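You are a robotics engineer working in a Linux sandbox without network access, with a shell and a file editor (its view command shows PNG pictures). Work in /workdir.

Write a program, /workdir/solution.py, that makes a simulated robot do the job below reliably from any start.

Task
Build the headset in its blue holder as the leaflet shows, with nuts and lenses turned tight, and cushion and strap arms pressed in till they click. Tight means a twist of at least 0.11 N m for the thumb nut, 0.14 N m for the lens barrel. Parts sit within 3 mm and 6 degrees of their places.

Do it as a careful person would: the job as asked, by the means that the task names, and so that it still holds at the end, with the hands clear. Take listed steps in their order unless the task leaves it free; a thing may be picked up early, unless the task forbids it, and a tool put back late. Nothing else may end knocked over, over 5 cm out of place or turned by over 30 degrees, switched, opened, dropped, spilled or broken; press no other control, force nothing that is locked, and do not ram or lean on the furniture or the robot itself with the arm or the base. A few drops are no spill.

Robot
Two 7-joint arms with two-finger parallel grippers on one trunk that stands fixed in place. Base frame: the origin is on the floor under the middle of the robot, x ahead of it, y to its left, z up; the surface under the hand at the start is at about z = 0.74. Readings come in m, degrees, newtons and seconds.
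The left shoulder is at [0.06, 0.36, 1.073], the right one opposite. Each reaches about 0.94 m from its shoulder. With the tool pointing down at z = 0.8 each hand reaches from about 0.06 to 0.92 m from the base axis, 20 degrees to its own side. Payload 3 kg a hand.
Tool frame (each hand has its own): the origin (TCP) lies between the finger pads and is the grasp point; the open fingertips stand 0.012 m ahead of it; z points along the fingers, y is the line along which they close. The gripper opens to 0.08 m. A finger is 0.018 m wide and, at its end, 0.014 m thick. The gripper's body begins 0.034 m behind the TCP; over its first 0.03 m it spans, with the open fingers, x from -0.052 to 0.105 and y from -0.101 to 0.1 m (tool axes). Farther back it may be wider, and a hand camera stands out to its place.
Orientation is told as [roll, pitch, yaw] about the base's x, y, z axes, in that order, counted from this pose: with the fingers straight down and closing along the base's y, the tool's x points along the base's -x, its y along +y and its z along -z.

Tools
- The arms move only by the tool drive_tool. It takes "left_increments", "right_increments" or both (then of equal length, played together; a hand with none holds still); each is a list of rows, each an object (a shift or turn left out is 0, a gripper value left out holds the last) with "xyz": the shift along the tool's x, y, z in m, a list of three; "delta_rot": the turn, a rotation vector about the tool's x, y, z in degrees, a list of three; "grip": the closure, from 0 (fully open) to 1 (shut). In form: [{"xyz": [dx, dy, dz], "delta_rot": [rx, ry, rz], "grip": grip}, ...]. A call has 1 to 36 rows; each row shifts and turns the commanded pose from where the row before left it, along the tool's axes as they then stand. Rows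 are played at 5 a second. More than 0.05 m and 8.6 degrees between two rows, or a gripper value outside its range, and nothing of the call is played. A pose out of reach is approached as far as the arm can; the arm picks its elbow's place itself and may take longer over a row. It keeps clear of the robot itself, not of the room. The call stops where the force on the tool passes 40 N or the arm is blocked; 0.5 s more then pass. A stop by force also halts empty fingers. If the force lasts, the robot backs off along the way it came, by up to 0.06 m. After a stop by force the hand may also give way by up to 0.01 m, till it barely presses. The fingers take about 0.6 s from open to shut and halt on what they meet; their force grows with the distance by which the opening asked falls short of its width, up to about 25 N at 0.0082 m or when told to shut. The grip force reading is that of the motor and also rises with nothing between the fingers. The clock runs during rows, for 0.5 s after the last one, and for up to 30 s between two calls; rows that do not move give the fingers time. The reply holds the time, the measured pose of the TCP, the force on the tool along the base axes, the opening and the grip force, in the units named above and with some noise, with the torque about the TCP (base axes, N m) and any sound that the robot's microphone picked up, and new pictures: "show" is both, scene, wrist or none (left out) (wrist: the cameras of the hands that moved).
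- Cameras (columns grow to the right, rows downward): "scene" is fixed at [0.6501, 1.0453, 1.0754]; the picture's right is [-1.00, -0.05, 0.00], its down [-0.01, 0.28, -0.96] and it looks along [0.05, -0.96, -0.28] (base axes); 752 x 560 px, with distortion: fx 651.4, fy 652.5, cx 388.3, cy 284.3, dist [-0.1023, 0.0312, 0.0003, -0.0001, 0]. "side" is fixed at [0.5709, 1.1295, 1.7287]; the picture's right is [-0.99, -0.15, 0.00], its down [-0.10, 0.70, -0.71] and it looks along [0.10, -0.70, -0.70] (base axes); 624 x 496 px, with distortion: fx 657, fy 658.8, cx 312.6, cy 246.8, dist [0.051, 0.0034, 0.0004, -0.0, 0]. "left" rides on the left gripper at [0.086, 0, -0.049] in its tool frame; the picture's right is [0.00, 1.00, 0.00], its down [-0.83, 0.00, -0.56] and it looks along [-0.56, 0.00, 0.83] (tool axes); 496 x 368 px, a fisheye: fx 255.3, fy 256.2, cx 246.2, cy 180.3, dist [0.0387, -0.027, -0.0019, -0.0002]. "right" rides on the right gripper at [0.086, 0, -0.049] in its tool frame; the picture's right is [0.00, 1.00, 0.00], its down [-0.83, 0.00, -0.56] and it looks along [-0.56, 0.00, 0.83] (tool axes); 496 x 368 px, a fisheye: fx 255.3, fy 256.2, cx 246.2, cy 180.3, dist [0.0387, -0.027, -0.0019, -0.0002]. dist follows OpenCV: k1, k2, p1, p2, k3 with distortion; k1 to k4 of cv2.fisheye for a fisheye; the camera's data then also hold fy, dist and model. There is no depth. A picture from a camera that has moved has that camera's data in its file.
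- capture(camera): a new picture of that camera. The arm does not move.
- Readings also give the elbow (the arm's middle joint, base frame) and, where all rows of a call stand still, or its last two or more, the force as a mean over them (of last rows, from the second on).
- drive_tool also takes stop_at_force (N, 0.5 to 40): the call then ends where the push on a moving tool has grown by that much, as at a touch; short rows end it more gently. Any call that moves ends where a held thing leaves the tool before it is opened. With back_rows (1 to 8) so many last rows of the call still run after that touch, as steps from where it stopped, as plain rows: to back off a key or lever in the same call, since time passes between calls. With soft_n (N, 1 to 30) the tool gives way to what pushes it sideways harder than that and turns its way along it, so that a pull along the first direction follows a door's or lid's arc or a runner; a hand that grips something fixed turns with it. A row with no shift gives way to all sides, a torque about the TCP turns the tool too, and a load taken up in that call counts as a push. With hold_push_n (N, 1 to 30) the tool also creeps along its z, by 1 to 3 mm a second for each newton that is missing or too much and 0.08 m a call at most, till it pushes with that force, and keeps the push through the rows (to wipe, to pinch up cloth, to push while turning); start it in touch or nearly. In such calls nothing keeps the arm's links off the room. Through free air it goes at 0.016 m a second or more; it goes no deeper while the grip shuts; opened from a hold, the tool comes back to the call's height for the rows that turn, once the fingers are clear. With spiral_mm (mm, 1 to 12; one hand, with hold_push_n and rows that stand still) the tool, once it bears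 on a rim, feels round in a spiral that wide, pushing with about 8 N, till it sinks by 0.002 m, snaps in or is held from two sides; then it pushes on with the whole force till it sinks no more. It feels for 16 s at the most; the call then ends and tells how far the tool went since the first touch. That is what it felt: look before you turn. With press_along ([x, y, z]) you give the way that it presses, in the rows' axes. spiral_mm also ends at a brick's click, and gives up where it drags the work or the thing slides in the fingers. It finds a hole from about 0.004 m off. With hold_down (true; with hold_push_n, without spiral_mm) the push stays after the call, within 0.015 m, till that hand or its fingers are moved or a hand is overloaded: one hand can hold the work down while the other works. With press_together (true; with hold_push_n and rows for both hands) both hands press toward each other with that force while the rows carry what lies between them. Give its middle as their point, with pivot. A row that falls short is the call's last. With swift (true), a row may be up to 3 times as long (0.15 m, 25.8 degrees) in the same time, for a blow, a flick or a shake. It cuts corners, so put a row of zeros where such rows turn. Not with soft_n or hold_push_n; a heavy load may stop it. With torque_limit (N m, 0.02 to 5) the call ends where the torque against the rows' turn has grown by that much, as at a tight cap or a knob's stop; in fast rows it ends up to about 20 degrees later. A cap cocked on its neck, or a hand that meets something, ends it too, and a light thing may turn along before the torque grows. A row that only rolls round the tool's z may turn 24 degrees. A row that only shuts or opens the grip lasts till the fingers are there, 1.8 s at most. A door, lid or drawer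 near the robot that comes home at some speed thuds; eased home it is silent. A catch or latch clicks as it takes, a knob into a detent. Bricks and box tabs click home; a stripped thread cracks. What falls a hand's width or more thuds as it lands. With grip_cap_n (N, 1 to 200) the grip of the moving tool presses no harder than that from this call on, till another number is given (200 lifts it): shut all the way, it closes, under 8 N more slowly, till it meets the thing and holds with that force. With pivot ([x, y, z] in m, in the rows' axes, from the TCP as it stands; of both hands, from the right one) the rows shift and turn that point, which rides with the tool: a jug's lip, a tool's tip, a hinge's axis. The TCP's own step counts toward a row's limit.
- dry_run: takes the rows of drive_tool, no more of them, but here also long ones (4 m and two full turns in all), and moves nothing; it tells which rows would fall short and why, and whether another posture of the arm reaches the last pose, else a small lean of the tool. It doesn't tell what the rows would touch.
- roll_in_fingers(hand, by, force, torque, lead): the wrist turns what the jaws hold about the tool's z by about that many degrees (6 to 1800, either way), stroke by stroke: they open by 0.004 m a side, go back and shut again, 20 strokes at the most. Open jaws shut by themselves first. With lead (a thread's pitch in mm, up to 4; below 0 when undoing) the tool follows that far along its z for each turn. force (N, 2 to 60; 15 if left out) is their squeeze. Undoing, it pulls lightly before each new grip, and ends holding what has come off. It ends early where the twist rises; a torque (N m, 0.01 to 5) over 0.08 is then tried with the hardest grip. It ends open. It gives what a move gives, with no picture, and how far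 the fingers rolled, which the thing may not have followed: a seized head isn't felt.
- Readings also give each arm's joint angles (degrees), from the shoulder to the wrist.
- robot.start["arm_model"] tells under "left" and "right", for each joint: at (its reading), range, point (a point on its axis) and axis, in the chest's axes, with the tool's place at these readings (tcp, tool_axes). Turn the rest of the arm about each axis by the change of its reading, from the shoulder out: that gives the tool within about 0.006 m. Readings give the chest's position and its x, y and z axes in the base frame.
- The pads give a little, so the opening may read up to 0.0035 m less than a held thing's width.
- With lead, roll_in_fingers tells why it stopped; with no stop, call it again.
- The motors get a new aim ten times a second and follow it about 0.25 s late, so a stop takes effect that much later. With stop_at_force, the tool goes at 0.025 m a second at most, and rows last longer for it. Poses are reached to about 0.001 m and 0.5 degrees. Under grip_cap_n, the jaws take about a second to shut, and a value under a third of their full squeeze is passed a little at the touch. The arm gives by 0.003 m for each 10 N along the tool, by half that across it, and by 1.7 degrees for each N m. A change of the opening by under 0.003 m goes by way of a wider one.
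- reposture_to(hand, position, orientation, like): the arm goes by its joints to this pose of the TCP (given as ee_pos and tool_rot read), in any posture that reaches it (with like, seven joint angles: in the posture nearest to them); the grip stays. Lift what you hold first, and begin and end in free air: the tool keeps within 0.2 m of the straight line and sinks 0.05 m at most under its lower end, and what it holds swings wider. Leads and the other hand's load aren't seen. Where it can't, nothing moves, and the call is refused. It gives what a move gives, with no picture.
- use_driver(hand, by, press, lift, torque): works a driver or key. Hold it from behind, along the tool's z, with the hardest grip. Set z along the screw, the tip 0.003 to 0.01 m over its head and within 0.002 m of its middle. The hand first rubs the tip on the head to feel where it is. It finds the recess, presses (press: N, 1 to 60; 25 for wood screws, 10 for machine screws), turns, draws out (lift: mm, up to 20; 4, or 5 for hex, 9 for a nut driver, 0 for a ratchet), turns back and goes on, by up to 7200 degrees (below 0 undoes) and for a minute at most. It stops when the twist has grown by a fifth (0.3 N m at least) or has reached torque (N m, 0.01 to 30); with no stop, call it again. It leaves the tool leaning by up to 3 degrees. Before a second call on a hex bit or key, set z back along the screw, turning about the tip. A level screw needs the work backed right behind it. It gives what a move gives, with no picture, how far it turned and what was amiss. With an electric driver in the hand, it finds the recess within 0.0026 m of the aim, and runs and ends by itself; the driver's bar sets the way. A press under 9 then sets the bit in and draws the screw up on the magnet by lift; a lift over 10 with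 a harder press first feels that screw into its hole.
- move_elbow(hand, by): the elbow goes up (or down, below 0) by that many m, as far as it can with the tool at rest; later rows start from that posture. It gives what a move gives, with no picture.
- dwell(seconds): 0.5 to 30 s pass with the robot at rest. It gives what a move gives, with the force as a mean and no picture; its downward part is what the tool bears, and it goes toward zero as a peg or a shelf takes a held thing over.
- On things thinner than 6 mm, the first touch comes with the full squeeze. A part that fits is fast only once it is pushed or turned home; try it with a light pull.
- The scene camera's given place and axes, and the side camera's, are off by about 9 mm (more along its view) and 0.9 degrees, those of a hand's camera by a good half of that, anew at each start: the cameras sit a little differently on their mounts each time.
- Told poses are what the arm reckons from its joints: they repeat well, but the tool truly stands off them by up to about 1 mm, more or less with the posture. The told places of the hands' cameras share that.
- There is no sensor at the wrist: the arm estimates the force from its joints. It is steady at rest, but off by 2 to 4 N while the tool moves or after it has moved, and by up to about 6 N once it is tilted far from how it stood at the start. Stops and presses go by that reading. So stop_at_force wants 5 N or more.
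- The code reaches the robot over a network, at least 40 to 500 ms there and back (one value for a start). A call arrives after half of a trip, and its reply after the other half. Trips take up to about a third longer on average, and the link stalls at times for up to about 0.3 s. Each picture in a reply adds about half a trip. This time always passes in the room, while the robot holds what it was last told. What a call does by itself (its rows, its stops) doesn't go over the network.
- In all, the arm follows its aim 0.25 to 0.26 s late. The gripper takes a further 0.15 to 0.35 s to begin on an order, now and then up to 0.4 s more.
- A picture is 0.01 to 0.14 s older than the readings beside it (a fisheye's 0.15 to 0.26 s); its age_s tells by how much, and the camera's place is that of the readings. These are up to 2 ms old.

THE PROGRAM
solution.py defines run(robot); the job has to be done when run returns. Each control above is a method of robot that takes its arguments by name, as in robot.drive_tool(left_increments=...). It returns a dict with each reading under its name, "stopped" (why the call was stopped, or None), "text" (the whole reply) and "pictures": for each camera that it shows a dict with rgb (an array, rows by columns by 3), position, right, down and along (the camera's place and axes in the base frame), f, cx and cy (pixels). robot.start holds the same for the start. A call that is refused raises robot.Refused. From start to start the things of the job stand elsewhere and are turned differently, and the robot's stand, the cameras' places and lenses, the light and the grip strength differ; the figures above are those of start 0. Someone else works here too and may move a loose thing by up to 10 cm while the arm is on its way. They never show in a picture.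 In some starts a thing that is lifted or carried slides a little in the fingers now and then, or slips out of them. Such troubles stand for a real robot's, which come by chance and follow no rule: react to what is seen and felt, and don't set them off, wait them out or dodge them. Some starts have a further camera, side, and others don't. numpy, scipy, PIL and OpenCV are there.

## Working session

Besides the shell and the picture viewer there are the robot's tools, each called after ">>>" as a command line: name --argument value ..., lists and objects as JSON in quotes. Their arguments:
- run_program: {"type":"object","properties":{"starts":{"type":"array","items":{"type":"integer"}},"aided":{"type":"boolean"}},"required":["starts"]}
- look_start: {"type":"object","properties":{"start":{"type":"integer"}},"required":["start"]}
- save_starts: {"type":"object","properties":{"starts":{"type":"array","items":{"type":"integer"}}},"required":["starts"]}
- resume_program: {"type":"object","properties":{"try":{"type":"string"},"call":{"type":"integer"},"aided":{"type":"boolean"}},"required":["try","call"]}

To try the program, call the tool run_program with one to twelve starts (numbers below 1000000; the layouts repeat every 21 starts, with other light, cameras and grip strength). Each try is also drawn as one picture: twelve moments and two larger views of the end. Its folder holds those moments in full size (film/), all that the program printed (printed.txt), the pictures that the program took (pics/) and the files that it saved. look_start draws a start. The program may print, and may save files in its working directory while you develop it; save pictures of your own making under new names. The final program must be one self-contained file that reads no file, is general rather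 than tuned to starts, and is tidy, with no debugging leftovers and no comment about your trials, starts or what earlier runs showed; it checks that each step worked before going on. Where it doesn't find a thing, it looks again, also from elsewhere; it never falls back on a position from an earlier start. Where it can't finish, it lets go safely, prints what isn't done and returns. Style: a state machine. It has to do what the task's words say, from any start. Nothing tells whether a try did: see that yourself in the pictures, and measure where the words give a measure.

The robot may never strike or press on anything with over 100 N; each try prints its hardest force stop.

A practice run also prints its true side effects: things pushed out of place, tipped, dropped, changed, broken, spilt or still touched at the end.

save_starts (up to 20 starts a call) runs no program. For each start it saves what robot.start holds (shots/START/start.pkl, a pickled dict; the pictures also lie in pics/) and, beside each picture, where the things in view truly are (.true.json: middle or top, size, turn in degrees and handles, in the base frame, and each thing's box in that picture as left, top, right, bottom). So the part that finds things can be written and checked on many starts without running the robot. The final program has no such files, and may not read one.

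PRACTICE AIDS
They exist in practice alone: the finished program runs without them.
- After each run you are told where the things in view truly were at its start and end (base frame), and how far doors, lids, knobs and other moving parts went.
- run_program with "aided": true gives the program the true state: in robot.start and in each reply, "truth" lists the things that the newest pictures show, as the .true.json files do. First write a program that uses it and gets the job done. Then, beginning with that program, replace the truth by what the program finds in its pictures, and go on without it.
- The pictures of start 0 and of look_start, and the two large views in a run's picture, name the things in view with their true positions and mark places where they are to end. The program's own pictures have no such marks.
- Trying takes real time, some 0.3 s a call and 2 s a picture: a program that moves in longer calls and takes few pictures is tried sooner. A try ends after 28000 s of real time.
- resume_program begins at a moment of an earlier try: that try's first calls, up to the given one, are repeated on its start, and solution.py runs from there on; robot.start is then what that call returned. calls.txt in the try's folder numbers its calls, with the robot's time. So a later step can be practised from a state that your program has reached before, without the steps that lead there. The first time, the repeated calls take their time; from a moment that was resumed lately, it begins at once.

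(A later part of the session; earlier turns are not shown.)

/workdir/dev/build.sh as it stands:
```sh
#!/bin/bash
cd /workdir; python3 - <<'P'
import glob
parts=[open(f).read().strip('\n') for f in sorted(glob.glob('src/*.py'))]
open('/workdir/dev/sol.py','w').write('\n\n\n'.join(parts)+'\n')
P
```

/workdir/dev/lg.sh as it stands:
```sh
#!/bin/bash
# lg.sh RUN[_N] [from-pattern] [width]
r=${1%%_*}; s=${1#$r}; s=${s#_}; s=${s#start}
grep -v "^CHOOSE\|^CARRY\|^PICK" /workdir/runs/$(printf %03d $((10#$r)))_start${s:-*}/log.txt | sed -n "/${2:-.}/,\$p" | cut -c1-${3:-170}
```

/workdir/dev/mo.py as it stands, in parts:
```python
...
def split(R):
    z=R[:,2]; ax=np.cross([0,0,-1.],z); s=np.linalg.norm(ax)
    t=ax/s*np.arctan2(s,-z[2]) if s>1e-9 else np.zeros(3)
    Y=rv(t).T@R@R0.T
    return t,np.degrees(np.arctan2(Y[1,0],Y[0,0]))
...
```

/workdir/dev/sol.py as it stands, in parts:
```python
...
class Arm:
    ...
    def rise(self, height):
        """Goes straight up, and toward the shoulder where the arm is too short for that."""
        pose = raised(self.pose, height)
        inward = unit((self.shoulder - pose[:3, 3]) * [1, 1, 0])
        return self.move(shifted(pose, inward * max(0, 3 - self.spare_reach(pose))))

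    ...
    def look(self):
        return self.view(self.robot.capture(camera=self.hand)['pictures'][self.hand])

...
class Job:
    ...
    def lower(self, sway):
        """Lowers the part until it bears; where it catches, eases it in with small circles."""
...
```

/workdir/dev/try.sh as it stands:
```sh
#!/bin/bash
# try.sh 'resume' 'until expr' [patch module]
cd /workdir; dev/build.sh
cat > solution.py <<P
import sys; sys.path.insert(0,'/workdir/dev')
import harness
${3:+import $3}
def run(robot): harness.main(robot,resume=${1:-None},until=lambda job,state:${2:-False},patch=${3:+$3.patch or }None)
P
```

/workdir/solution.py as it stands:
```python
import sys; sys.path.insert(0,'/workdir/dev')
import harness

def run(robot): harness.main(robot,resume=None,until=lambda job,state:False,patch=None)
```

>>> run_program --starts '[35,21,25,28,32,33]' --aided true

```text
start 35: the program ran to its end; ended at 967 s after 396 calls; force stops 0; side effects: none; picture: runs/028_start35/film.png
truly, at the start (base frame, m): main board middle [0.787, 0.157, 0.746], turned -68.0 degrees; flat battery middle [0.622, 0.179, 0.745], turned -20.0 degrees; cooling fan middle [0.556, 0.303, 0.745], turned -65.0 degrees; screen carrier middle [0.783, 0.367, 0.749], turned 39.0 degrees; visor housing middle [0.871, -0.332, 0.757], turned -90.0 degrees; camera module middle [0.88, 0.133, 0.748], turned -131.0 degrees; eye screen middle [0.661, 0.259, 0.745], turned 87.0 degrees; camera module middle [0.555, -0.089, 0.748], turned -178.0 degrees; eye screen middle [0.62, 0.382, 0.745], turned 57.0 degrees; thumb nut middle [0.57, -0.304, 0.748], turned 2.0 degrees; lens barrel middle [0.601, -0.181, 0.751], turned 152.0 degrees; strap arm middle [0.585, -0.002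, 0.745], turned 109.0 degrees; thumb nut middle [0.543, -0.513, 0.748], turned -31.0 degrees; lens barrel middle [0.712, -0.221, 0.751], turned -27.0 degrees; strap arm middle [0.663, -0.005, 0.745], turned -86.0 degrees; face cushion middle [0.656, -0.397, 0.767], turned -98.0 degrees
truly, at the end (base frame, m): main board middle [0.766, -0.051, 0.762], turned -90.0 degrees; flat battery middle [0.766, -0.011, 0.763], turned 90.0 degrees; cooling fan middle [0.766, -0.09, 0.763], turned -180.0 degrees; screen carrier middle [0.766, -0.051, 0.767], turned -90.0 degrees; visor housing middle [0.76, -0.051, 0.779], turned -90.0 degrees; camera module middle [0.727, -0.099, 0.76], turned 91.0 degrees; eye screen middle [0.767, -0.019, 0.778], turned -180.0 degrees; camera module middle [0.726, -0.005, 0.76], turned -179.0 degrees; eye screen middle [0.768, -0.082, 0.778], turned -90.0 degrees; thumb nut middle [0.76, 0.022, 0.796], turned -140.0 degrees; lens barrel middle [0.767, -0.019, 0.797], turned -147.0 degrees; strap arm middle [0.761, -0.151, 0.833], turned 90.0 degrees; thumb nut middle [0.761, -0.124, 0.796], turned 17.0 degrees; lens barrel middle [0.768, -0.083, 0.797], turned -10.0 degrees; strap arm middle [0.759, 0.048, 0.833], turned -90.0 degrees; face cushion middle [0.76, -0.051, 0.818], turned -90.0 degrees
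The headset is built.
done ['right strap arm'] calls 396 real 730

start 21: the program ran to its end; ended at 982 s after 401 calls; force stops 0; side effects: none; picture: runs/028_start21/film.png
truly, at the start (base frame, m): main board middle [0.671, 0.337, 0.746], turned -103.0 degrees; flat battery middle [0.632, 0.207, 0.745], turned -32.0 degrees; cooling fan middle [0.72, 0.484, 0.745], turned -41.0 degrees; screen carrier middle [0.821, 0.398, 0.749], turned -97.0 degrees; visor housing middle [0.836, -0.136, 0.757], turned -90.0 degrees; camera module middle [0.576, 0.368, 0.748], turned -146.0 degrees; eye screen middle [0.867, 0.177, 0.745], turned 85.0 degrees; camera module middle [0.529, 0.146, 0.748], turned 84.0 degrees; eye screen middle [0.804, 0.543, 0.745], turned 172.0 degrees; thumb nut middle [0.613, -0.008, 0.748], turned 79.0 degrees; lens barrel middle [0.573, -0.287, 0.751], turned 104.0 degrees; strap arm middle [0.569, 0.094, 0.745], turned 93.0 degrees; thumb nut middle [0.835, 0.025, 0.749], turned -104.0 degrees; lens barrel middle [0.748, -0.367, 0.751], turned -144.0 degrees; strap arm middle [0.67, 0.033, 0.745], turned -85.0 degrees; face cushion middle [0.7, -0.175, 0.767], turned -92.0 degrees
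truly, at the end (base frame, m): main board middle [0.766, 0.099, 0.762], turned -89.0 degrees; flat battery middle [0.765, 0.137, 0.763], turned -89.0 degrees; cooling fan middle [0.768, 0.059, 0.763], turned -179.0 degrees; screen carrier middle [0.766, 0.099, 0.767], turned -89.0 degrees; visor housing middle [0.76, 0.099, 0.779], turned -89.0 degrees; camera module middle [0.728, 0.051, 0.76], turned -179.0 degrees; eye screen middle [0.768, 0.067, 0.778], turned 1.0 degrees; camera module middle [0.726, 0.145, 0.76], turned 91.0 degrees; eye screen middle [0.767, 0.13, 0.778], turned -179.0 degrees; thumb nut middle [0.759, 0.172, 0.796], turned -62.0 degrees; lens barrel middle [0.768, 0.067, 0.797], turned -29.0 degrees; strap arm middle [0.759, 0.198, 0.833], turned -89.0 degrees; thumb nut middle [0.761, 0.026, 0.796], turned 100.0 degrees; lens barrel middle [0.767, 0.131, 0.797], turned 97.0 degrees; strap arm middle [0.762, -0.001, 0.833], turned 91.0 degrees; face cushion middle [0.76, 0.099, 0.818], turned -89.0 degrees
The headset is built.
done ['right strap arm'] calls 401 real 724

start 25: the program ran to its end; ended at 1023 s after 427 calls; force stops 0; side effects: none; picture: runs/028_start25/film.png
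truly, at the start (base frame, m): main board middle [0.757, 0.182, 0.746], turned 93.0 degrees; flat battery middle [0.676, 0.107, 0.745], turned -143.0 degrees; cooling fan middle [0.624, 0.195, 0.745], turned 46.0 degrees; screen carrier middle [0.856, 0.316, 0.749], turned -97.0 degrees; visor housing middle [0.889, -0.386, 0.757], turned -96.0 degrees; camera module middle [0.636, 0.254, 0.748], turned 64.0 degrees; eye screen middle [0.856, 0.037, 0.745], turned 83.0 degrees; camera module middle [0.578, 0.053, 0.748], turned 119.0 degrees; eye screen middle [0.846, 0.19, 0.745], turned -170.0 degrees; thumb nut middle [0.569, -0.178, 0.748], turned 58.0 degrees; lens barrel middle [0.636, -0.174, 0.751], turned -78.0 degrees; strap arm middle [0.577, -0.046, 0.745], turned 96.0 degrees; thumb nut middle [0.614, -0.476, 0.748], turned -20.0 degrees; lens barrel middle [0.537, -0.48, 0.751], turned 162.0 degrees; strap arm middle [0.653, -0.05, 0.745], turned -75.0 degrees; face cushion middle [0.71, -0.329, 0.767], turned -90.0 degrees
truly, at the end (base frame, m): main board middle [0.766, -0.051, 0.762], turned -90.0 degrees; flat battery middle [0.767, -0.011, 0.763], turned -89.0 degrees; cooling fan middle [0.767, -0.09, 0.763], turned -180.0 degrees; screen carrier middle [0.766, -0.051, 0.767], turned -90.0 degrees; visor housing middle [0.761, -0.051, 0.779], turned -90.0 degrees; camera module middle [0.727, -0.004, 0.76], turned -90.0 degrees; eye screen middle [0.767, -0.02, 0.778], turned 0.0 degrees; camera module middle [0.726, -0.098, 0.76], turned 0.0 degrees; eye screen middle [0.768, -0.083, 0.778], turned -179.0 degrees; thumb nut middle [0.76, 0.022, 0.796], turned -56.0 degrees; lens barrel middle [0.767, -0.019, 0.797], turned -17.0 degrees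; strap arm middle [0.761, -0.15, 0.833], turned 90.0 degrees; thumb nut middle [0.76, -0.124, 0.796], turned 35.0 degrees; lens barrel middle [0.768, -0.083, 0.797], turned -152.0 degrees; strap arm middle [0.76, 0.049, 0.833], turned -90.0 degrees; face cushion middle [0.761, -0.051, 0.818], turned -90.0 degrees
The headset is built.
done ['right strap arm'] calls 427 real 700

start 28: the program ran to its end; ended at 855 s after 446 calls; force stops 0; side effects: none; picture: runs/028_start28/film.png
truly, at the start (base frame, m): main board middle [0.716, 0.271, 0.746], turned -86.0 degrees; flat battery middle [0.827, 0.194, 0.745], turned -45.0 degrees; cooling fan middle [0.609, 0.513, 0.745], turned 127.0 degrees; screen carrier middle [0.798, 0.367, 0.749], turned -87.0 degrees; visor housing middle [0.91, -0.32, 0.757], turned 26.0 degrees; camera module middle [0.671, 0.463, 0.748], turned -144.0 degrees; eye screen middle [0.632, 0.172, 0.745], turned 148.0 degrees; camera module middle [0.675, 0.423, 0.748], turned 161.0 degrees; eye screen middle [0.616, 0.434, 0.745], turned 21.0 degrees; thumb nut middle [0.705, -0.348, 0.748], turned 143.0 degrees; lens barrel middle [0.884, -0.035, 0.751], turned 168.0 degrees; strap arm middle [0.567, 0.165, 0.745], turned 89.0 degrees; thumb nut middle [0.872, -0.107, 0.748], turned 121.0 degrees; lens barrel middle [0.581, -0.439, 0.751], turned -134.0 degrees; strap arm middle [0.615, 0.054, 0.745], turned -87.0 degrees; face cushion middle [0.636, -0.193, 0.767], turned -65.0 degrees
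truly, at the end (base frame, m): main board middle [0.801, 0.146, 0.776], turned 66.0 degrees; flat battery middle [0.784, 0.112, 0.781], turned 66.0 degrees; cooling fan middle [0.816, 0.182, 0.771], turned 66.0 degrees; screen carrier middle [0.757, 0.248, 0.762], turned 0.0 degrees; visor housing middle [0.91, -0.32, 0.757], turned 26.0 degrees; camera module middle [0.848, 0.165, 0.76], turned -129.0 degrees; eye screen middle [0.632, 0.172, 0.745], turned 148.0 degrees; camera module middle [0.786, 0.094, 0.767], turned 51.0 degrees; eye screen middle [0.616, 0.434, 0.745], turned 21.0 degrees; thumb nut middle [0.705, -0.348, 0.748], turned 143.0 degrees; lens barrel middle [0.592, 0.29, 0.751], turned 168.0 degrees; strap arm middle [0.567, 0.165, 0.745], turned 89.0 degrees; thumb nut middle [0.872, -0.107, 0.748], turned 121.0 degrees; lens barrel middle [0.581, -0.439, 0.751], turned -134.0 degrees; strap arm middle [0.61, 0.01, 0.745], turned 120.0 degrees; face cushion middle [0.583, -0.255, 0.767], turned -69.0 degrees
Giving up: too many tries to fetch the screen carrier.
Not fitted: screen carrier, left eye screen, right eye screen, visor housing, left thumb nut, right thumb nut, left lens barrel, right lens barrel, face cushion, left strap arm, right strap arm.
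done ['battery'] calls 446 real 661

start 32: the program ran to its end; ended at 1314 s after 541 calls; force stops 1, the hardest at 40 N; side effects: none; picture: runs/028_start32/film.png
truly, at the start (base frame, m): main board middle [0.623, 0.303, 0.746], turned 178.0 degrees; flat battery middle [0.682, 0.196, 0.745], turned 105.0 degrees; cooling fan middle [0.594, 0.439, 0.745], turned 83.0 degrees; screen carrier middle [0.874, 0.374, 0.749], turned -176.0 degrees; visor housing middle [0.858, -0.378, 0.757], turned 2.0 degrees; camera module middle [0.78, 0.288, 0.748], turned 65.0 degrees; eye screen middle [0.748, 0.462, 0.745], turned 90.0 degrees; camera module middle [0.522, 0.099, 0.748], turned -64.0 degrees; eye screen middle [0.577, 0.173, 0.745], turned 86.0 degrees; thumb nut middle [0.872, -0.061, 0.748], turned -94.0 degrees; lens barrel middle [0.565, -0.257, 0.751], turned -163.0 degrees; strap arm middle [0.577, 0.026, 0.745], turned 105.0 degrees; thumb nut middle [0.653, -0.444, 0.748], turned 13.0 degrees; lens barrel middle [0.619, -0.526, 0.751], turned 81.0 degrees; strap arm middle [0.646, 0.09, 0.745], turned -88.0 degrees; face cushion middle [0.745, -0.232, 0.767], turned 164.0 degrees
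truly, at the end (base frame, m): main board middle [0.766, -0.001, 0.762], turned -90.0 degrees; flat battery middle [0.766, 0.038, 0.763], turned 90.0 degrees; cooling fan middle [0.766, -0.041, 0.763], turned -1.0 degrees; screen carrier middle [0.766, -0.001, 0.767], turned -90.0 degrees; visor housing middle [0.761, -0.001, 0.779], turned -90.0 degrees; camera module middle [0.727, 0.046, 0.76], turned 0.0 degrees; eye screen middle [0.767, 0.03, 0.778], turned 0.0 degrees; camera module middle [0.727, -0.048, 0.76], turned 180.0 degrees; eye screen middle [0.767, -0.033, 0.778], turned -180.0 degrees; thumb nut middle [0.761, 0.072, 0.796], turned 125.0 degrees; lens barrel middle [0.768, 0.031, 0.797], turned 76.0 degrees; strap arm middle [0.761, 0.098, 0.833], turned -90.0 degrees; thumb nut middle [0.761, -0.074, 0.796], turned 0.0 degrees; lens barrel middle [0.768, -0.033, 0.797], turned 127.0 degrees; strap arm middle [0.761, -0.101, 0.833], turned 90.0 degrees; face cushion middle [0.761, -0.001, 0.818], turned -90.0 degrees
The headset is built.
done ['right strap arm'] calls 541 real 1008

start 33: the program ran to its end; ended at 599 s after 239 calls; force stops 0; side effects: none; picture: runs/028_start33/film.png
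truly, at the start (base frame, m): main board middle [0.721, 0.134, 0.746], turned -9.0 degrees; flat battery middle [0.586, 0.087, 0.745], turned 148.0 degrees; cooling fan middle [0.658, 0.273, 0.745], turned -168.0 degrees; screen carrier middle [0.89, 0.281, 0.749], turned 27.0 degrees; visor housing middle [0.932, -0.402, 0.757], turned 7.0 degrees; camera module middle [0.863, 0.042, 0.748], turned -126.0 degrees; eye screen middle [0.749, 0.352, 0.745], turned -73.0 degrees; camera module middle [0.574, 0.265, 0.748], turned 15.0 degrees; eye screen middle [0.565, 0.374, 0.745], turned -13.0 degrees; thumb nut middle [0.603, -0.17, 0.748], turned -142.0 degrees; lens barrel middle [0.604, -0.395, 0.751], turned 156.0 degrees; strap arm middle [0.556, -0.022, 0.745], turned 91.0 degrees; thumb nut middle [0.544, -0.323, 0.748], turned -1.0 degrees; lens barrel middle [0.629, -0.527, 0.751], turned 105.0 degrees; strap arm middle [0.662, -0.042, 0.745], turned -107.0 degrees; face cushion middle [0.741, -0.271, 0.767], turned -95.0 degrees
truly, at the end (base frame, m): main board middle [0.73, 0.15, 0.746], turned 0.0 degrees; flat battery middle [0.586, 0.087, 0.745], turned 148.0 degrees; cooling fan middle [0.658, 0.273, 0.745], turned -168.0 degrees; screen carrier middle [0.89, 0.281, 0.749], turned 27.0 degrees; visor housing middle [0.932, -0.402, 0.757], turned 7.0 degrees; camera module middle [0.776, -0.084, 0.76], turned -139.0 degrees; eye screen middle [0.749, 0.352, 0.745], turned -73.0 degrees; camera module middle [0.727, -0.003, 0.76], turned 0.0 degrees; eye screen middle [0.565, 0.374, 0.745], turned -13.0 degrees; thumb nut middle [0.603, -0.17, 0.748], turned -142.0 degrees; lens barrel middle [0.604, -0.395, 0.751], turned 156.0 degrees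; strap arm middle [0.556, -0.022, 0.745], turned 91.0 degrees; thumb nut middle [0.544, -0.323, 0.748], turned -1.0 degrees; lens barrel middle [0.629, -0.527, 0.751], turned 105.0 degrees; strap arm middle [0.611, -0.23, 0.745], turned 150.0 degrees; face cushion middle [0.741, -0.271, 0.767], turned -95.0 degrees
Giving up: too many tries to insert the main board.
Not fitted: main board, fan, battery, screen carrier, left eye screen, right eye screen, visor housing, left thumb nut, right thumb nut, left lens barrel, right lens barrel, face cushion, left strap arm, right strap arm.
done ['right camera module'] calls 239 real 427
```

```bash
cd /workdir; cat > dev/ev.py <<'E'
"""compact list of the unusual events of runs"""
import sys,re,glob
for pat in sys.argv[1:]:
  a=pat.split('_')
  for f in sorted(glob.glob('/workdir/runs/%03d_start%s/log.txt'%(int(a[0]),a[1] if len(a)>1 else '*'))):
    out=[]; cur=''; prev=''; tight=0
    for l in open(f):
        w=l.split()
        if not w: continue
        if l.startswith('APPROACH'):
            x=l.split('<-')[1].split(); i=x.index('tilt'); cur=x[i-2][:3]+x[i-1][0].upper()
            if 'stage' in l: out.append('>'+cur)
        if w[0] in('RELOCATE','RECOVER','BACK_OFF','PUT_BACK','SEARCH','PRESS','GIVE_UP','DRAG','RESEAT','RIGHT_UP') or w[0]=='INSERT' and prev=='INSERT' or w[0]=='CHOOSE' and prev=='APPROACH': out.append('%s:%s%s'%(cur,w[0].lower(),w[1]))
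        if w[0]=='TIGHTEN': tight+=1
        if w[0]=='INSPECT' and tight: out+=['%s:tight%d'%(cur,tight)] if tight>1 else []; tight=0
        if w[0]=='STOPPED' and 'rose to' not in l: out.append('[%s]'%' '.join(w[1:])[:90])
        for k in('thud','crack','out of reach','REFUSED','Traceback'):
            if k in l: out.append('[%s %s]'%(k,w[0]))
        if re.match('[A-Z_]+ @',l): prev=w[0]
    s=' '.join(out); print(f.split('/')[3],s[:1500])
E
python3 dev/ev.py 28
```

```text
028_start21 >nutL >armR [stopped in row 14 (left hand): the held thing left the tool; the commanded pose is now the] batL:recover@118 batL:relocate@119 >batL >barR >barR [stopped in row 8 (left hand): the held thing left the tool; the commanded pose is now the ] armL:recover@344 armL:relocate@345 [thud #369] [stopped in row 36 (right hand): the held thing left the tool; the commanded pose is now th] armR:recover@369 armR:relocate@370 >armR
028_start25 >scrL >armR fanR:relocate@101 >fanL >carL >scrL houR:relocate@211 barR:search@303 barR:search@331 cusR:press@376 >armR
028_start28 >barR barR:choose@35 >barR >armR fanL:insert@122 fanL:insert@134 fanL:put_back@146 >batL carL:insert@206 carL:insert@217 carL:put_back@231 carL:relocate@240 carL:relocate@249 carL:relocate@256 carL:insert@273 carL:insert@281 carL:put_back@289 carL:relocate@295 carL:relocate@303 carL:relocate@311 carL:relocate@319 carL:search@325 carL:relocate@333 carL:relocate@341 carL:relocate@349 carL:relocate@357 carL:relocate@365 carL:relocate@373 carL:relocate@381 carL:relocate@389 carL:relocate@397 carL:relocate@405 carL:relocate@413 carL:relocate@421 carL:relocate@429 carL:relocate@437 carL:give_up@443
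028_start32 >nutR modL:search@62 modL:search@89 modL:choose@112 >carL scrL:insert@221 scrR:insert@254 nutR:relocate@313 nutR:tight7 >barR cusR:insert@419 cusR:insert@430 cusR:put_back@438 cusR:press@457 >armL [stopped in row 2 (left hand): the force on the tool passed its limit at 40 N (the readings] armL:back_off@482 armL:put_back@483 armL:choose@489 armL:insert@505 >armL
028_start33 >armL >modL boaL:insert@95 boaL:insert@106 boaL:put_back@114 boaL:insert@133 boaL:insert@141 boaL:put_back@149 boaL:insert@168 boaL:insert@179 boaL:put_back@187 boaL:insert@206 boaL:insert@214 boaL:put_back@222 boaL:give_up@233
028_start35 >armL armL:relocate@37 >armR >modL modL:relocate@77 >scrL [stopped in row 5 (right hand): the held thing left the tool; the commanded pose is now the] houR:back_off@196 >nutR nutL:tight4 nutL:search@259
```

```bash
cd /workdir; dev/lg.sh 28_33 "APPROACH.*camera module <- camera" 175 | grep -v "^  #.* [0-9]*r  \[" | head -60
```

```text
APPROACH @42 left camera module <- camera module left tilt 30 final cost 1.1 open 30 [573.9 264.4 100.5]
      TRUE camera module [0.574, 0.265, 0.748] yaw 15.0 tilt 0 [0.74, 0.756]
     fit p44 camera module sup 0.74 n72 [0.85 -0.87 0.00 -0.00 0.00 3.29]
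  #46 138s L 7r saf=8.0 [573.0 264.9 763.3] [0.2 29.8 -166.1] w29.5 F [-0.2 0.0 -1.5] Tz 0.07 q7 -37 
      TRUE camera module [0.574, 0.265, 0.748] yaw 15.0 tilt 0 [0.74, 0.756]
     fit p48 camera module sup 0.66 n47 [-0.11 0.02 0.01 0.00 -0.00 0.29]
INSERT @49
      TRUE camera module [0.727, -0.002, 0.782] yaw 1.0 tilt 0 [0.774, 0.79]
     fit p50 camera module sup 0.65 n47 [0.01 -0.03 0.02 -0.01 -0.02 0.01]
     fit p50 camera module sup 0.64 n49 [-0.16 -0.03 0.25 -0.02 -0.22 0.03]
     fit p50 cover sup 0.80 n282 [0.55 -0.02 0.01 0.00 0.00 0.03]
  #52 150s L 9r saf=8.0 [725.6 -3.5 775.0] pg[-0.04 0.43 -0.27 -0.01 0.18 -0.06] w15.0 F [-0.3 0.8 0.8] Tz -0.05 q7 -103 
      TRUE camera module [0.726, -0.003, 0.76] yaw 0.0 tilt 0 [0.752, 0.768]
     fit p53 camera module sup 0.56 n38 [0.23 -0.01 0.12 -0.00 -0.06 -0.00]
     fit p53 camera module sup 0.55 n38 [0.13 -0.02 0.30 0.00 -0.19 -0.01]
     fit p53 cover sup 0.79 n283 [-0.36 0.07 -0.23 0.00 0.00 0.04]
INSPECT @54
      TRUE camera module [0.725, -0.003, 0.76] yaw 0.0 tilt 0 [0.752, 0.768]
     fit p56 cover sup 0.80 n283 [-0.12 -0.28 -0.33 0.00 0.00 0.10]
     fit p56 camera module sup 0.66 n83 [0.21 0.12 -0.06 0.01 0.01 -0.01]
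     fit p56 camera module sup 0.66 n83 [0.18 0.45 -0.55 0.52 0.12 -0.02]
APPROACH @56 right camera module <- camera module left tilt 40 stage cost 6.0 open 35.387504350321535 [863.3 42.1 51.4]
      TRUE camera module [0.863, 0.042, 0.748] yaw -126.0 tilt 0 [0.74, 0.756]
     fit p58 camera module sup 0.69 n74 [-0.02 -0.86 -0.01 -0.00 0.00 1.49]
  #60 164s L 7r saf=8.0 [862.2 42.5 761.0] [0.1 40.1 158.1] w35.1 F [1.0 0.8 0.6] Tz -0.08 q7 -152 
      TRUE camera module [0.867, 0.041, 0.748] yaw -113.0 tilt 0 [0.74, 0.756]
     fit p62 camera module sup 0.65 n46 [1.00 -4.21 -0.00 -0.00 -0.00 14.17]
SET_DOWN @62
  #64 174s L 8r saf=8.0 [644.0 -9.4 761.1] pg[-0.43 0.36 0.11 0.10 0.23 0.22] w15.0 F [-0.8 0.6 4.8] Tz 0.26 q7 -58 
APPROACH @66 right camera module <- camera module left tilt 30 final cost 1.1 open 30 [650.4 -9.6 90.2]
      TRUE camera module [0.649, -0.009, 0.748] yaw -89.0 tilt 0 [0.74, 0.756]
     fit p68 camera module sup 0.73 n78 [0.09 0.16 -0.01 -0.00 -0.00 0.34]
  #70 184s L 7r saf=8.0 [648.9 -9.5 762.4] [0.1 29.8 -179.3] w30.0 F [-0.1 0.7 1.1] Tz -0.06 q7 -87 
      TRUE camera module [0.649, -0.009, 0.748] yaw -89.0 tilt 0 [0.74, 0.756]
     fit p72 camera module sup 0.68 n46 [-0.18 0.02 0.00 -0.00 -0.00 -0.11]
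INSERT @73
      TRUE camera module [0.726, -0.096, 0.782] yaw -90.0 tilt 0 [0.774, 0.79]
     fit p74 camera module sup 0.60 n47 [-0.03 -0.05 -0.01 -0.00 0.07 0.00]
     fit p74 camera module sup 0.61 n47 [0.03 -0.05 0.01 -0.02 0.58 0.02]
     fit p74 cover sup 0.72 n356 [0.31 0.33 -0.13 0.01 0.02 0.06]
  #76 194s L 10r saf=8.0 [725.2 -98.2 774.3] pg[0.83 -0.01 -0.10 0.18 0.09 0.12] w15.0 F [-1.1 1.6 2.3] Tz 0.22 q7 -107 
      TRUE camera module [0.726, -0.098, 0.76] yaw -90.0 tilt 0 [0.752, 0.768]
     fit p77 camera module sup 0.64 n47 [0.07 0.00 -0.01 -0.00 -0.11 0.00]
     fit p77 camera module sup 0.65 n47 [0.15 0.00 -0.32 -0.00 -0.53 -0.01]
     fit p77 cover sup 0.73 n346 [0.37 -0.09 -0.14 0.01 0.01 0.05]
INSPECT @78
      TRUE camera module [0.782, -0.089, 0.76] yaw -141.0 tilt 90 [0.752, 0.768]
     fit p80 cover sup 0.74 n355 [-0.71 0.64 -0.13 0.00 0.02 0.08]
     fit p80 camera module sup 0.37 n83 [0.21 0.58 0.19 -0.04 0.00 0.01]
     fit p80 camera module sup 0.43 n56 [0.24 -2.86 -2.45 1.05 0.09 0.03]
APPROACH @80 main board <- main board left tilt 20 final cost 0.4 open 30 [720.9 132.4 -9.1]
      TRUE main board [0.721, 0.134, 0.746] yaw -9.0 tilt 0 [0.74, 0.753]
     fit p82 main board sup 0.66 n376 [-0.07 2.27 -0.30 -0.00 -0.01 -0.29]
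  #84 211s L 7r saf=8.0 [721.1 133.4 761.0] [0.0 20.0 -99.3] w29.5 F [-0.5 -0.7 -2.9] Tz 0.32 q7 -58 
      TRUE main board [0.721, 0.134, 0.747] yaw -9.0 tilt 0 [0.74, 0.753]
     fit p86 main board sup 0.66 n299 [0.50 0.11 -0.16 0.00 -0.01 0.01]
INSERT @87
      TRUE main board [0.766, -0.05, 0.814] yaw -90.0 tilt 3 [0.806, 0.822]
     fit p88 main board sup 0.13 n305 [-0.39 0.06 -0.12 0.14 0.13 -0.17]
     fit p88 main board sup 0.64 n310 [-0.53 -0.04 -4.91 -0.06 -3.15 -0.21]
```

```bash
cd /workdir; grep -A8 "^  #76 " runs/028_start33/log.txt | cut -c1-260 | grep "#"; python3 dev/fv.py 28_33 3 74r 77r 80r
```

```text
  #76 194s L 10r saf=8.0 [725.2 -98.2 774.3] pg[0.83 -0.01 -0.10 0.18 0.09 0.12] w15.0 F [-1.1 1.6 2.3] Tz 0.22 q7 -107 
  #78 198s L 2r  [725.5 -98.2 772.1] [0.0 29.9 -179.7] w22.8 F [0.6 1.2 -0.3] Tz -0.02 q7 -107 
  #79 200s L 4r  [725.4 -98.3 811.1] [0.1 29.9 -179.7] w20.4 F [0.1 1.7 -1.6] Tz 0.06 q7 -108 
```

View /workdir/v/a.png

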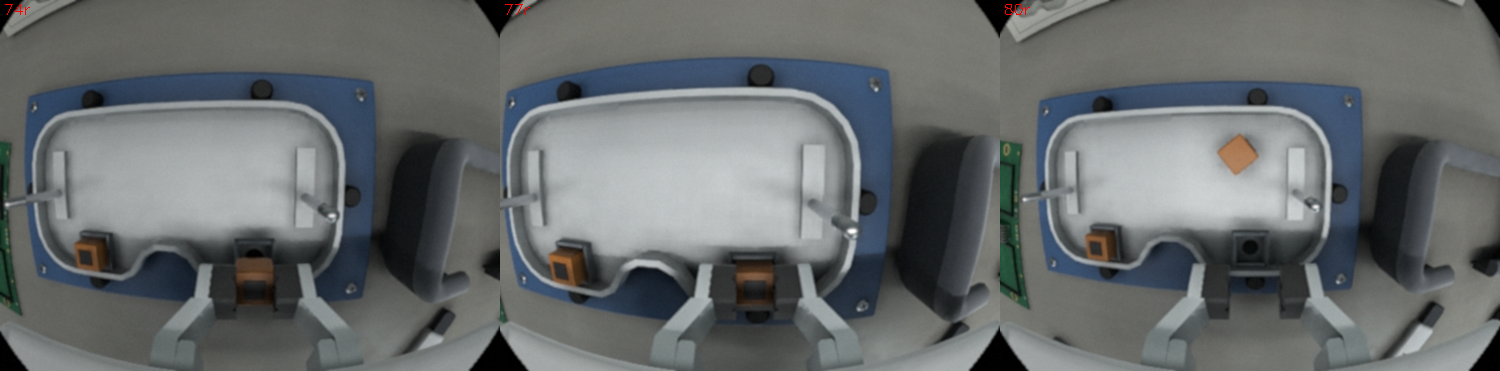

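```bash
cd /workdir; cat > dev/p6.py <<'E'
from sol import *
def patch(job,log):
    arm=job.plan.arm
    arm.look()
    arm.rise(40); arm.look()
E
dev/try.sh "('028_start33',78)" True p6
```

```text
(no output)
```

>>> resume_program --try "028_start33" --call 78 --aided true

```text
start 33: the program ran to its end; ended at 202 s after 3 calls; force stops 0; side effects: none; picture: runs/029_start33/film.png
truly, at the start (base frame, m): main board middle [0.721, 0.134, 0.746], turned -9.0 degrees; flat battery middle [0.586, 0.087, 0.745], turned 148.0 degrees; cooling fan middle [0.658, 0.273, 0.745], turned -168.0 degrees; screen carrier middle [0.89, 0.281, 0.749], turned 27.0 degrees; visor housing middle [0.932, -0.402, 0.757], turned 7.0 degrees; camera module middle [0.863, 0.042, 0.748], turned -126.0 degrees; eye screen middle [0.749, 0.352, 0.745], turned -73.0 degrees; camera module middle [0.574, 0.265, 0.748], turned 15.0 degrees; eye screen middle [0.565, 0.374, 0.745], turned -13.0 degrees; thumb nut middle [0.603, -0.17, 0.748], turned -142.0 degrees; lens barrel middle [0.604, -0.395, 0.751], turned 156.0 degrees; strap arm middle [0.556, -0.022, 0.745], turned 91.0 degrees; thumb nut middle [0.544, -0.323, 0.748], turned -1.0 degrees; lens barrel middle [0.629, -0.527, 0.751], turned 105.0 degrees; strap arm middle [0.662, -0.042, 0.745], turned -107.0 degrees; face cushion middle [0.741, -0.271, 0.767], turned -95.0 degrees
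truly, at the end (base frame, m): main board middle [0.721, 0.134, 0.746], turned -9.0 degrees; flat battery middle [0.586, 0.087, 0.745], turned 148.0 degrees; cooling fan middle [0.658, 0.273, 0.745], turned -168.0 degrees; screen carrier middle [0.89, 0.281, 0.749], turned 27.0 degrees; visor housing middle [0.932, -0.402, 0.757], turned 7.0 degrees; camera module middle [0.725, -0.096, 0.76], turned -91.0 degrees; eye screen middle [0.749, 0.352, 0.745], turned -73.0 degrees; camera module middle [0.727, -0.002, 0.76], turned -1.0 degrees; eye screen middle [0.565, 0.374, 0.745], turned -13.0 degrees; thumb nut middle [0.603, -0.17, 0.748], turned -142.0 degrees; lens barrel middle [0.604, -0.395, 0.751], turned 156.0 degrees; strap arm middle [0.556, -0.022, 0.745], turned 91.0 degrees; thumb nut middle [0.544, -0.323, 0.748], turned -1.0 degrees; lens barrel middle [0.629, -0.527, 0.751], turned 105.0 degrees; strap arm middle [0.611, -0.23, 0.745], turned 150.0 degrees; face cushion middle [0.741, -0.271, 0.767], turned -95.0 degrees
done ['left camera module'] calls 81 real 0
```

```bash
cd /workdir; ls; wc -l src/*.py; cat dev/build.sh; cat dev/try.sh; cat src/00_head.py; cat src/50_arm.py
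```

```text
dev
pics
runs
shots
solution.py
src
start0
v
   12 src/00_head.py
   92 src/10_geometry.py
  139 src/20_shape.py
  217 src/30_models.py
  129 src/35_parts.py
  281 src/40_vision.py
  207 src/50_arm.py
  207 src/60_planning.py
  502 src/70_job.py
 1786 total
#!/bin/bash
cd /workdir; python3 - <<'P'
import glob
parts=[open(f).read().strip('\n') for f in sorted(glob.glob('src/*.py'))]
open('/workdir/dev/sol.py','w').write('\n\n\n'.join(parts)+'\n')
P
#!/bin/bash
# try.sh 'resume' 'until expr' [patch module]
cd /workdir; dev/build.sh
cat > solution.py <<P
import sys; sys.path.insert(0,'/workdir/dev')
import harness
${3:+import $3}
def run(robot): harness.main(robot,resume=${1:-None},until=lambda job,state:${2:-False},patch=${3:+$3.patch or }None)
P
import collections
import contextlib
import functools
import itertools
import math

import cv2
import numpy as np
from scipy import ndimage, optimize, special
from scipy.spatial.transform import Rotation
from scipy.stats import qmc

# ---------------------------------------------------------------- the arms

MOUNT = frame(np.stack([(0, 1, 0), unit(np.array([-0.8267, 0, -0.5626])), unit(np.array([-0.5626, 0, 0.8267]))], 1),
              [86, 0, -49])
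WRIST = 207.0
WIDEST = 80.0
STILL = {'xyz': [0, 0, 0]}


class Dropped(Exception):
    """The part has left the fingers."""


class Blocked(Exception):
    """An arm did not get where it was sent, or its order was refused."""


def swing_and_twist(pose):
    """A tool's attitude as the lean of its axis from straight down, and the turn before that lean."""
    axis = np.cross([0, 0, -1.0], pose[:3, 2])
    swing = unit(axis) * math.degrees(math.atan2(np.linalg.norm(axis), -pose[2, 2]))
    return swing, yaw_of(turn(swing).T @ pose[:3, :3] @ DOWN)


def attitude(swing, twist):
    return turn(swing) @ turn([0, 0, twist]) @ DOWN


def closure(opening):
    return float(np.clip(1 - opening / WIDEST, 0, 1))


def straight(start, end, step, turn_step=6.0):
    """Poses along the straight way between two poses, without the first."""
    spin = turn_of(start[:3, :3].T @ end[:3, :3])
    count = max(1, math.ceil(distance(start, end) / step), math.ceil(np.linalg.norm(spin) / turn_step))
    return [frame(start[:3, :3] @ turn(spin * s), start[:3, 3] * (1 - s) + end[:3, 3] * s)
            for s in np.arange(1, count + 1) / count]


def row_between(start, end):
    step = six_of(inverse(start) @ end)
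    return {'xyz': (step[:3] / 1000).tolist(), 'delta_rot': step[3:].tolist()}


def rolls(angle):
    """Rows that roll a tool about its own axis and let it come to rest."""
    count = math.ceil(abs(angle) / 23.5)
    return [{'delta_rot': [0, 0, angle / count]} for _ in range(count)] + [STILL]


class Arm:
    """One arm with its gripper and camera. Both arms share the newest readings.

    The joints stick and slip by a few tenths of a millimetre. So rows count from the aim, the
    pose that the arm is held to, which follows the readings only in part.
    """

    def __init__(self, robot, hand, readings):
        self.robot, self.hand, self.readings = robot, hand, readings
        self.side = 1 if hand == 'left' else -1
        self.shoulder = np.array(readings['chest position']) * 1000 + [60, self.side * 360, 0]
        self.rest = frame(DOWN, [400, self.side * 470, 1010])
        self.mount = MOUNT
        self.aim = self.pose
        self.clicked = False
        self.load_width = None

    @property
    def pose(self):
        axes = Rotation.from_euler('xyz', self.readings[self.hand + '_tool_rot'], degrees=True).as_matrix()
        return frame(axes @ DOWN, np.array(self.readings[self.hand + '_ee_pos']) * 1000)

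    @property
    def width(self):
        return self.readings[self.hand + '_width'] * 1000

    @property
    def force(self):
        return np.array(self.readings[self.hand + '_ft_force'])

    def spare_reach(self, pose):
        """How much farther the wrist could be from the shoulder."""
        way = self.shoulder - apply(pose, [0, 0, -WRIST])
        along = way @ pose[:3, 2]
        return 719 - math.hypot(along, math.sqrt(max(way @ way - along * along, 0)) - 88)

    def twist(self, pose):
        """The tool's turn about its axis, and how far that is from the middle of the wrist's range."""
        x, y, _ = apply(pose, [0, 0, -WRIST]) - self.shoulder
        middle = math.degrees(math.atan2(y, x)) - self.side * 45
        off = wrap(swing_and_twist(pose)[1] - middle)
        return middle + off, off

    def spare_twist(self, pose):
        return 164 - abs(self.twist(pose)[1])

    def arc(self, start, end, step=35.0):
        """Poses from one pose to another that keep the wrist in its range and on a straight way."""
        swings = np.array([swing_and_twist(pose)[0] for pose in (start, end)])
        twists = np.array([self.twist(pose)[0] for pose in (start, end)])
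        wrists = np.array([apply(pose, [0, 0, -WRIST]) for pose in (start, end)])
        turning = abs(twists[1] - twists[0]) + np.linalg.norm(swings[1] - swings[0])
        count = max(1, math.ceil((distance(start, end) + 1.5 * np.linalg.norm(swings[1] - swings[0])) / step),
                    math.ceil(turning / 7.5))
        poses = []
        for s in np.arange(1, count + 1) / count:
            mix = np.array([1 - s, s])
            axes = attitude(mix @ swings, mix @ twists)
            x, y, _ = mix @ wrists + WRIST * axes[:, 2]
            poses.append(frame(axes, [x, y, mix @ [start[2, 3], end[2, 3]]]))
        return poses

    def call(self, control, **arguments):
        try:
            reply = getattr(self.robot, control)(**arguments)
        except self.robot.Refused as refusal:
            raise Blocked() from refusal
        self.readings.update(reply)
        self.clicked |= 'snap' in reply['text'] or 'click' in reply['text']
        self.aim = self.pose
        return reply

    def drive(self, rows, **options):
        """Plays rows; tells why they stopped short, or None."""
        for first in range(0, len(rows), 36):
            aim = self.aim
            reply = self.call('drive_tool', **{self.hand + '_increments': rows[first:first + 36]}, **options)
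            if self.load_width is not None and (self.width < self.load_width - 7 or 'left the' in str(reply['stopped'])):
                self.load_width = None
                raise Dropped()
            if reply['stopped'] or 'out of reach' in reply['text']:
                return reply['stopped'] or 'out of reach'
            for row in rows[first:first + 36]:
                aim = aim @ motion(np.r_[np.array(row.get('xyz', NOWHERE)) * 1000, row.get('delta_rot', NOWHERE)])
            error = six_of(inverse(aim) @ self.pose)
            self.aim = aim @ motion(0.4 * error) if np.abs(error).max() < 1.3 else aim
        return None

    def follow(self, poses, grips=None, **options):
        """Goes through the poses, with new openings at some."""
        rows = [row_between(a, b) for a, b in itertools.pairwise([self.aim] + poses)] + [dict(STILL)]
        for index, opening in (grips or {}).items():
            rows[index]['grip'] = closure(opening)
        return self.drive(rows, **options)

    def move(self, pose, step=15.0, **options):
        return self.follow(straight(self.aim, pose, step), **options)

    def rise(self, height):
        """Goes straight up, and toward the shoulder where the arm is too short for that."""
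        pose = raised(self.pose, height)
        inward = unit((self.shoulder - pose[:3, 3]) * [1, 1, 0])
        return self.move(shifted(pose, inward * max(0, 3 - self.spare_reach(pose))))

    def set_opening(self, opening):
        self.load_width = None
        self.drive([{'grip': closure(opening)}, STILL])

    def stroke(self, start, opening, angle=0.0, squeeze=None):
        """Opens and winds back to a pose on the same axis; then grips and rolls forward by an angle."""
        self.load_width = None
        wind = self.twist(self.aim)[0] - self.twist(start)[0]
        rows = [{'grip': closure(opening)}, row_between(self.aim, start @ placed(yaw=-wind))] + rolls(wind)
        if angle:
            rows += [{'grip': closure(squeeze)}, STILL] + rolls(angle)
        return self.drive(rows)

    def view(self, picture):
        told = Rotation.from_matrix(np.stack([picture[axis] for axis in ('right', 'down', 'along')], 1))
        return View(picture, frame(told.as_matrix() @ MOUNT[:3, :3].T, self.pose[:3, 3]), self.mount, self.width)

    def look(self):
        return self.view(self.robot.capture(camera=self.hand)['pictures'][self.hand])

    def viewpoint(self, target, yaw, tilt, gap):
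        """The tool's pose that has the target in the middle of the picture, a gap from the camera."""
        axes = turn([0, 0, yaw]) @ turn([0, tilt, 0]) @ DOWN
        return frame(axes, target - axes @ apply(MOUNT, [0, 0, gap]))


def calibrate(arm, views, shape, guess):
    """Sets the camera's true mount from views of one thing on the bench; gives that thing's pose."""
    pose, doubt = guess, np.array([4, 4, 4, 0.5, 0.5, 1.5])
    wobble = np.diag(np.array([0.3, 0.3, 0.3, 0.06, 0.06, 0.06]) ** 2)
    for sigma in doubt, doubt / 3, doubt / 3:
        seen = []
        for view in views:
            view.remount(arm.mount)
            fit = align(view, [(shape, pose)], pose, sigma)
            if fit.support > 0.45:
                weight = np.linalg.inv(np.linalg.inv(fit.information + 1e-3 * np.eye(6)) + wobble)
                seen.append((view.tool, inverse(view.camera) @ fit.change @ pose, np.linalg.cholesky(weight).T))
        if len(seen) < 3:
            return None
        level = levelled(pose, BENCH_Z)

        def errors(x):
            mount, back = MOUNT @ motion(x[:6]), inverse(level @ motion(x[6:]))
            return np.concatenate([root @ six_of(back @ tool @ mount @ there) for tool, there, root in seen]
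                                  + [x / [6, 6, 6, 0.7, 0.7, 0.7, 20, 20, 0.4, 0.08, 0.08, 5]])

        x = optimize.least_squares(errors, np.zeros(12), loss='soft_l1', f_scale=2.0).x
        arm.mount, pose = MOUNT @ motion(x[:6]), level @ motion(x[6:])
    for view in views:
        view.remount(arm.mount)
    return levelled(pose, BENCH_Z)
```

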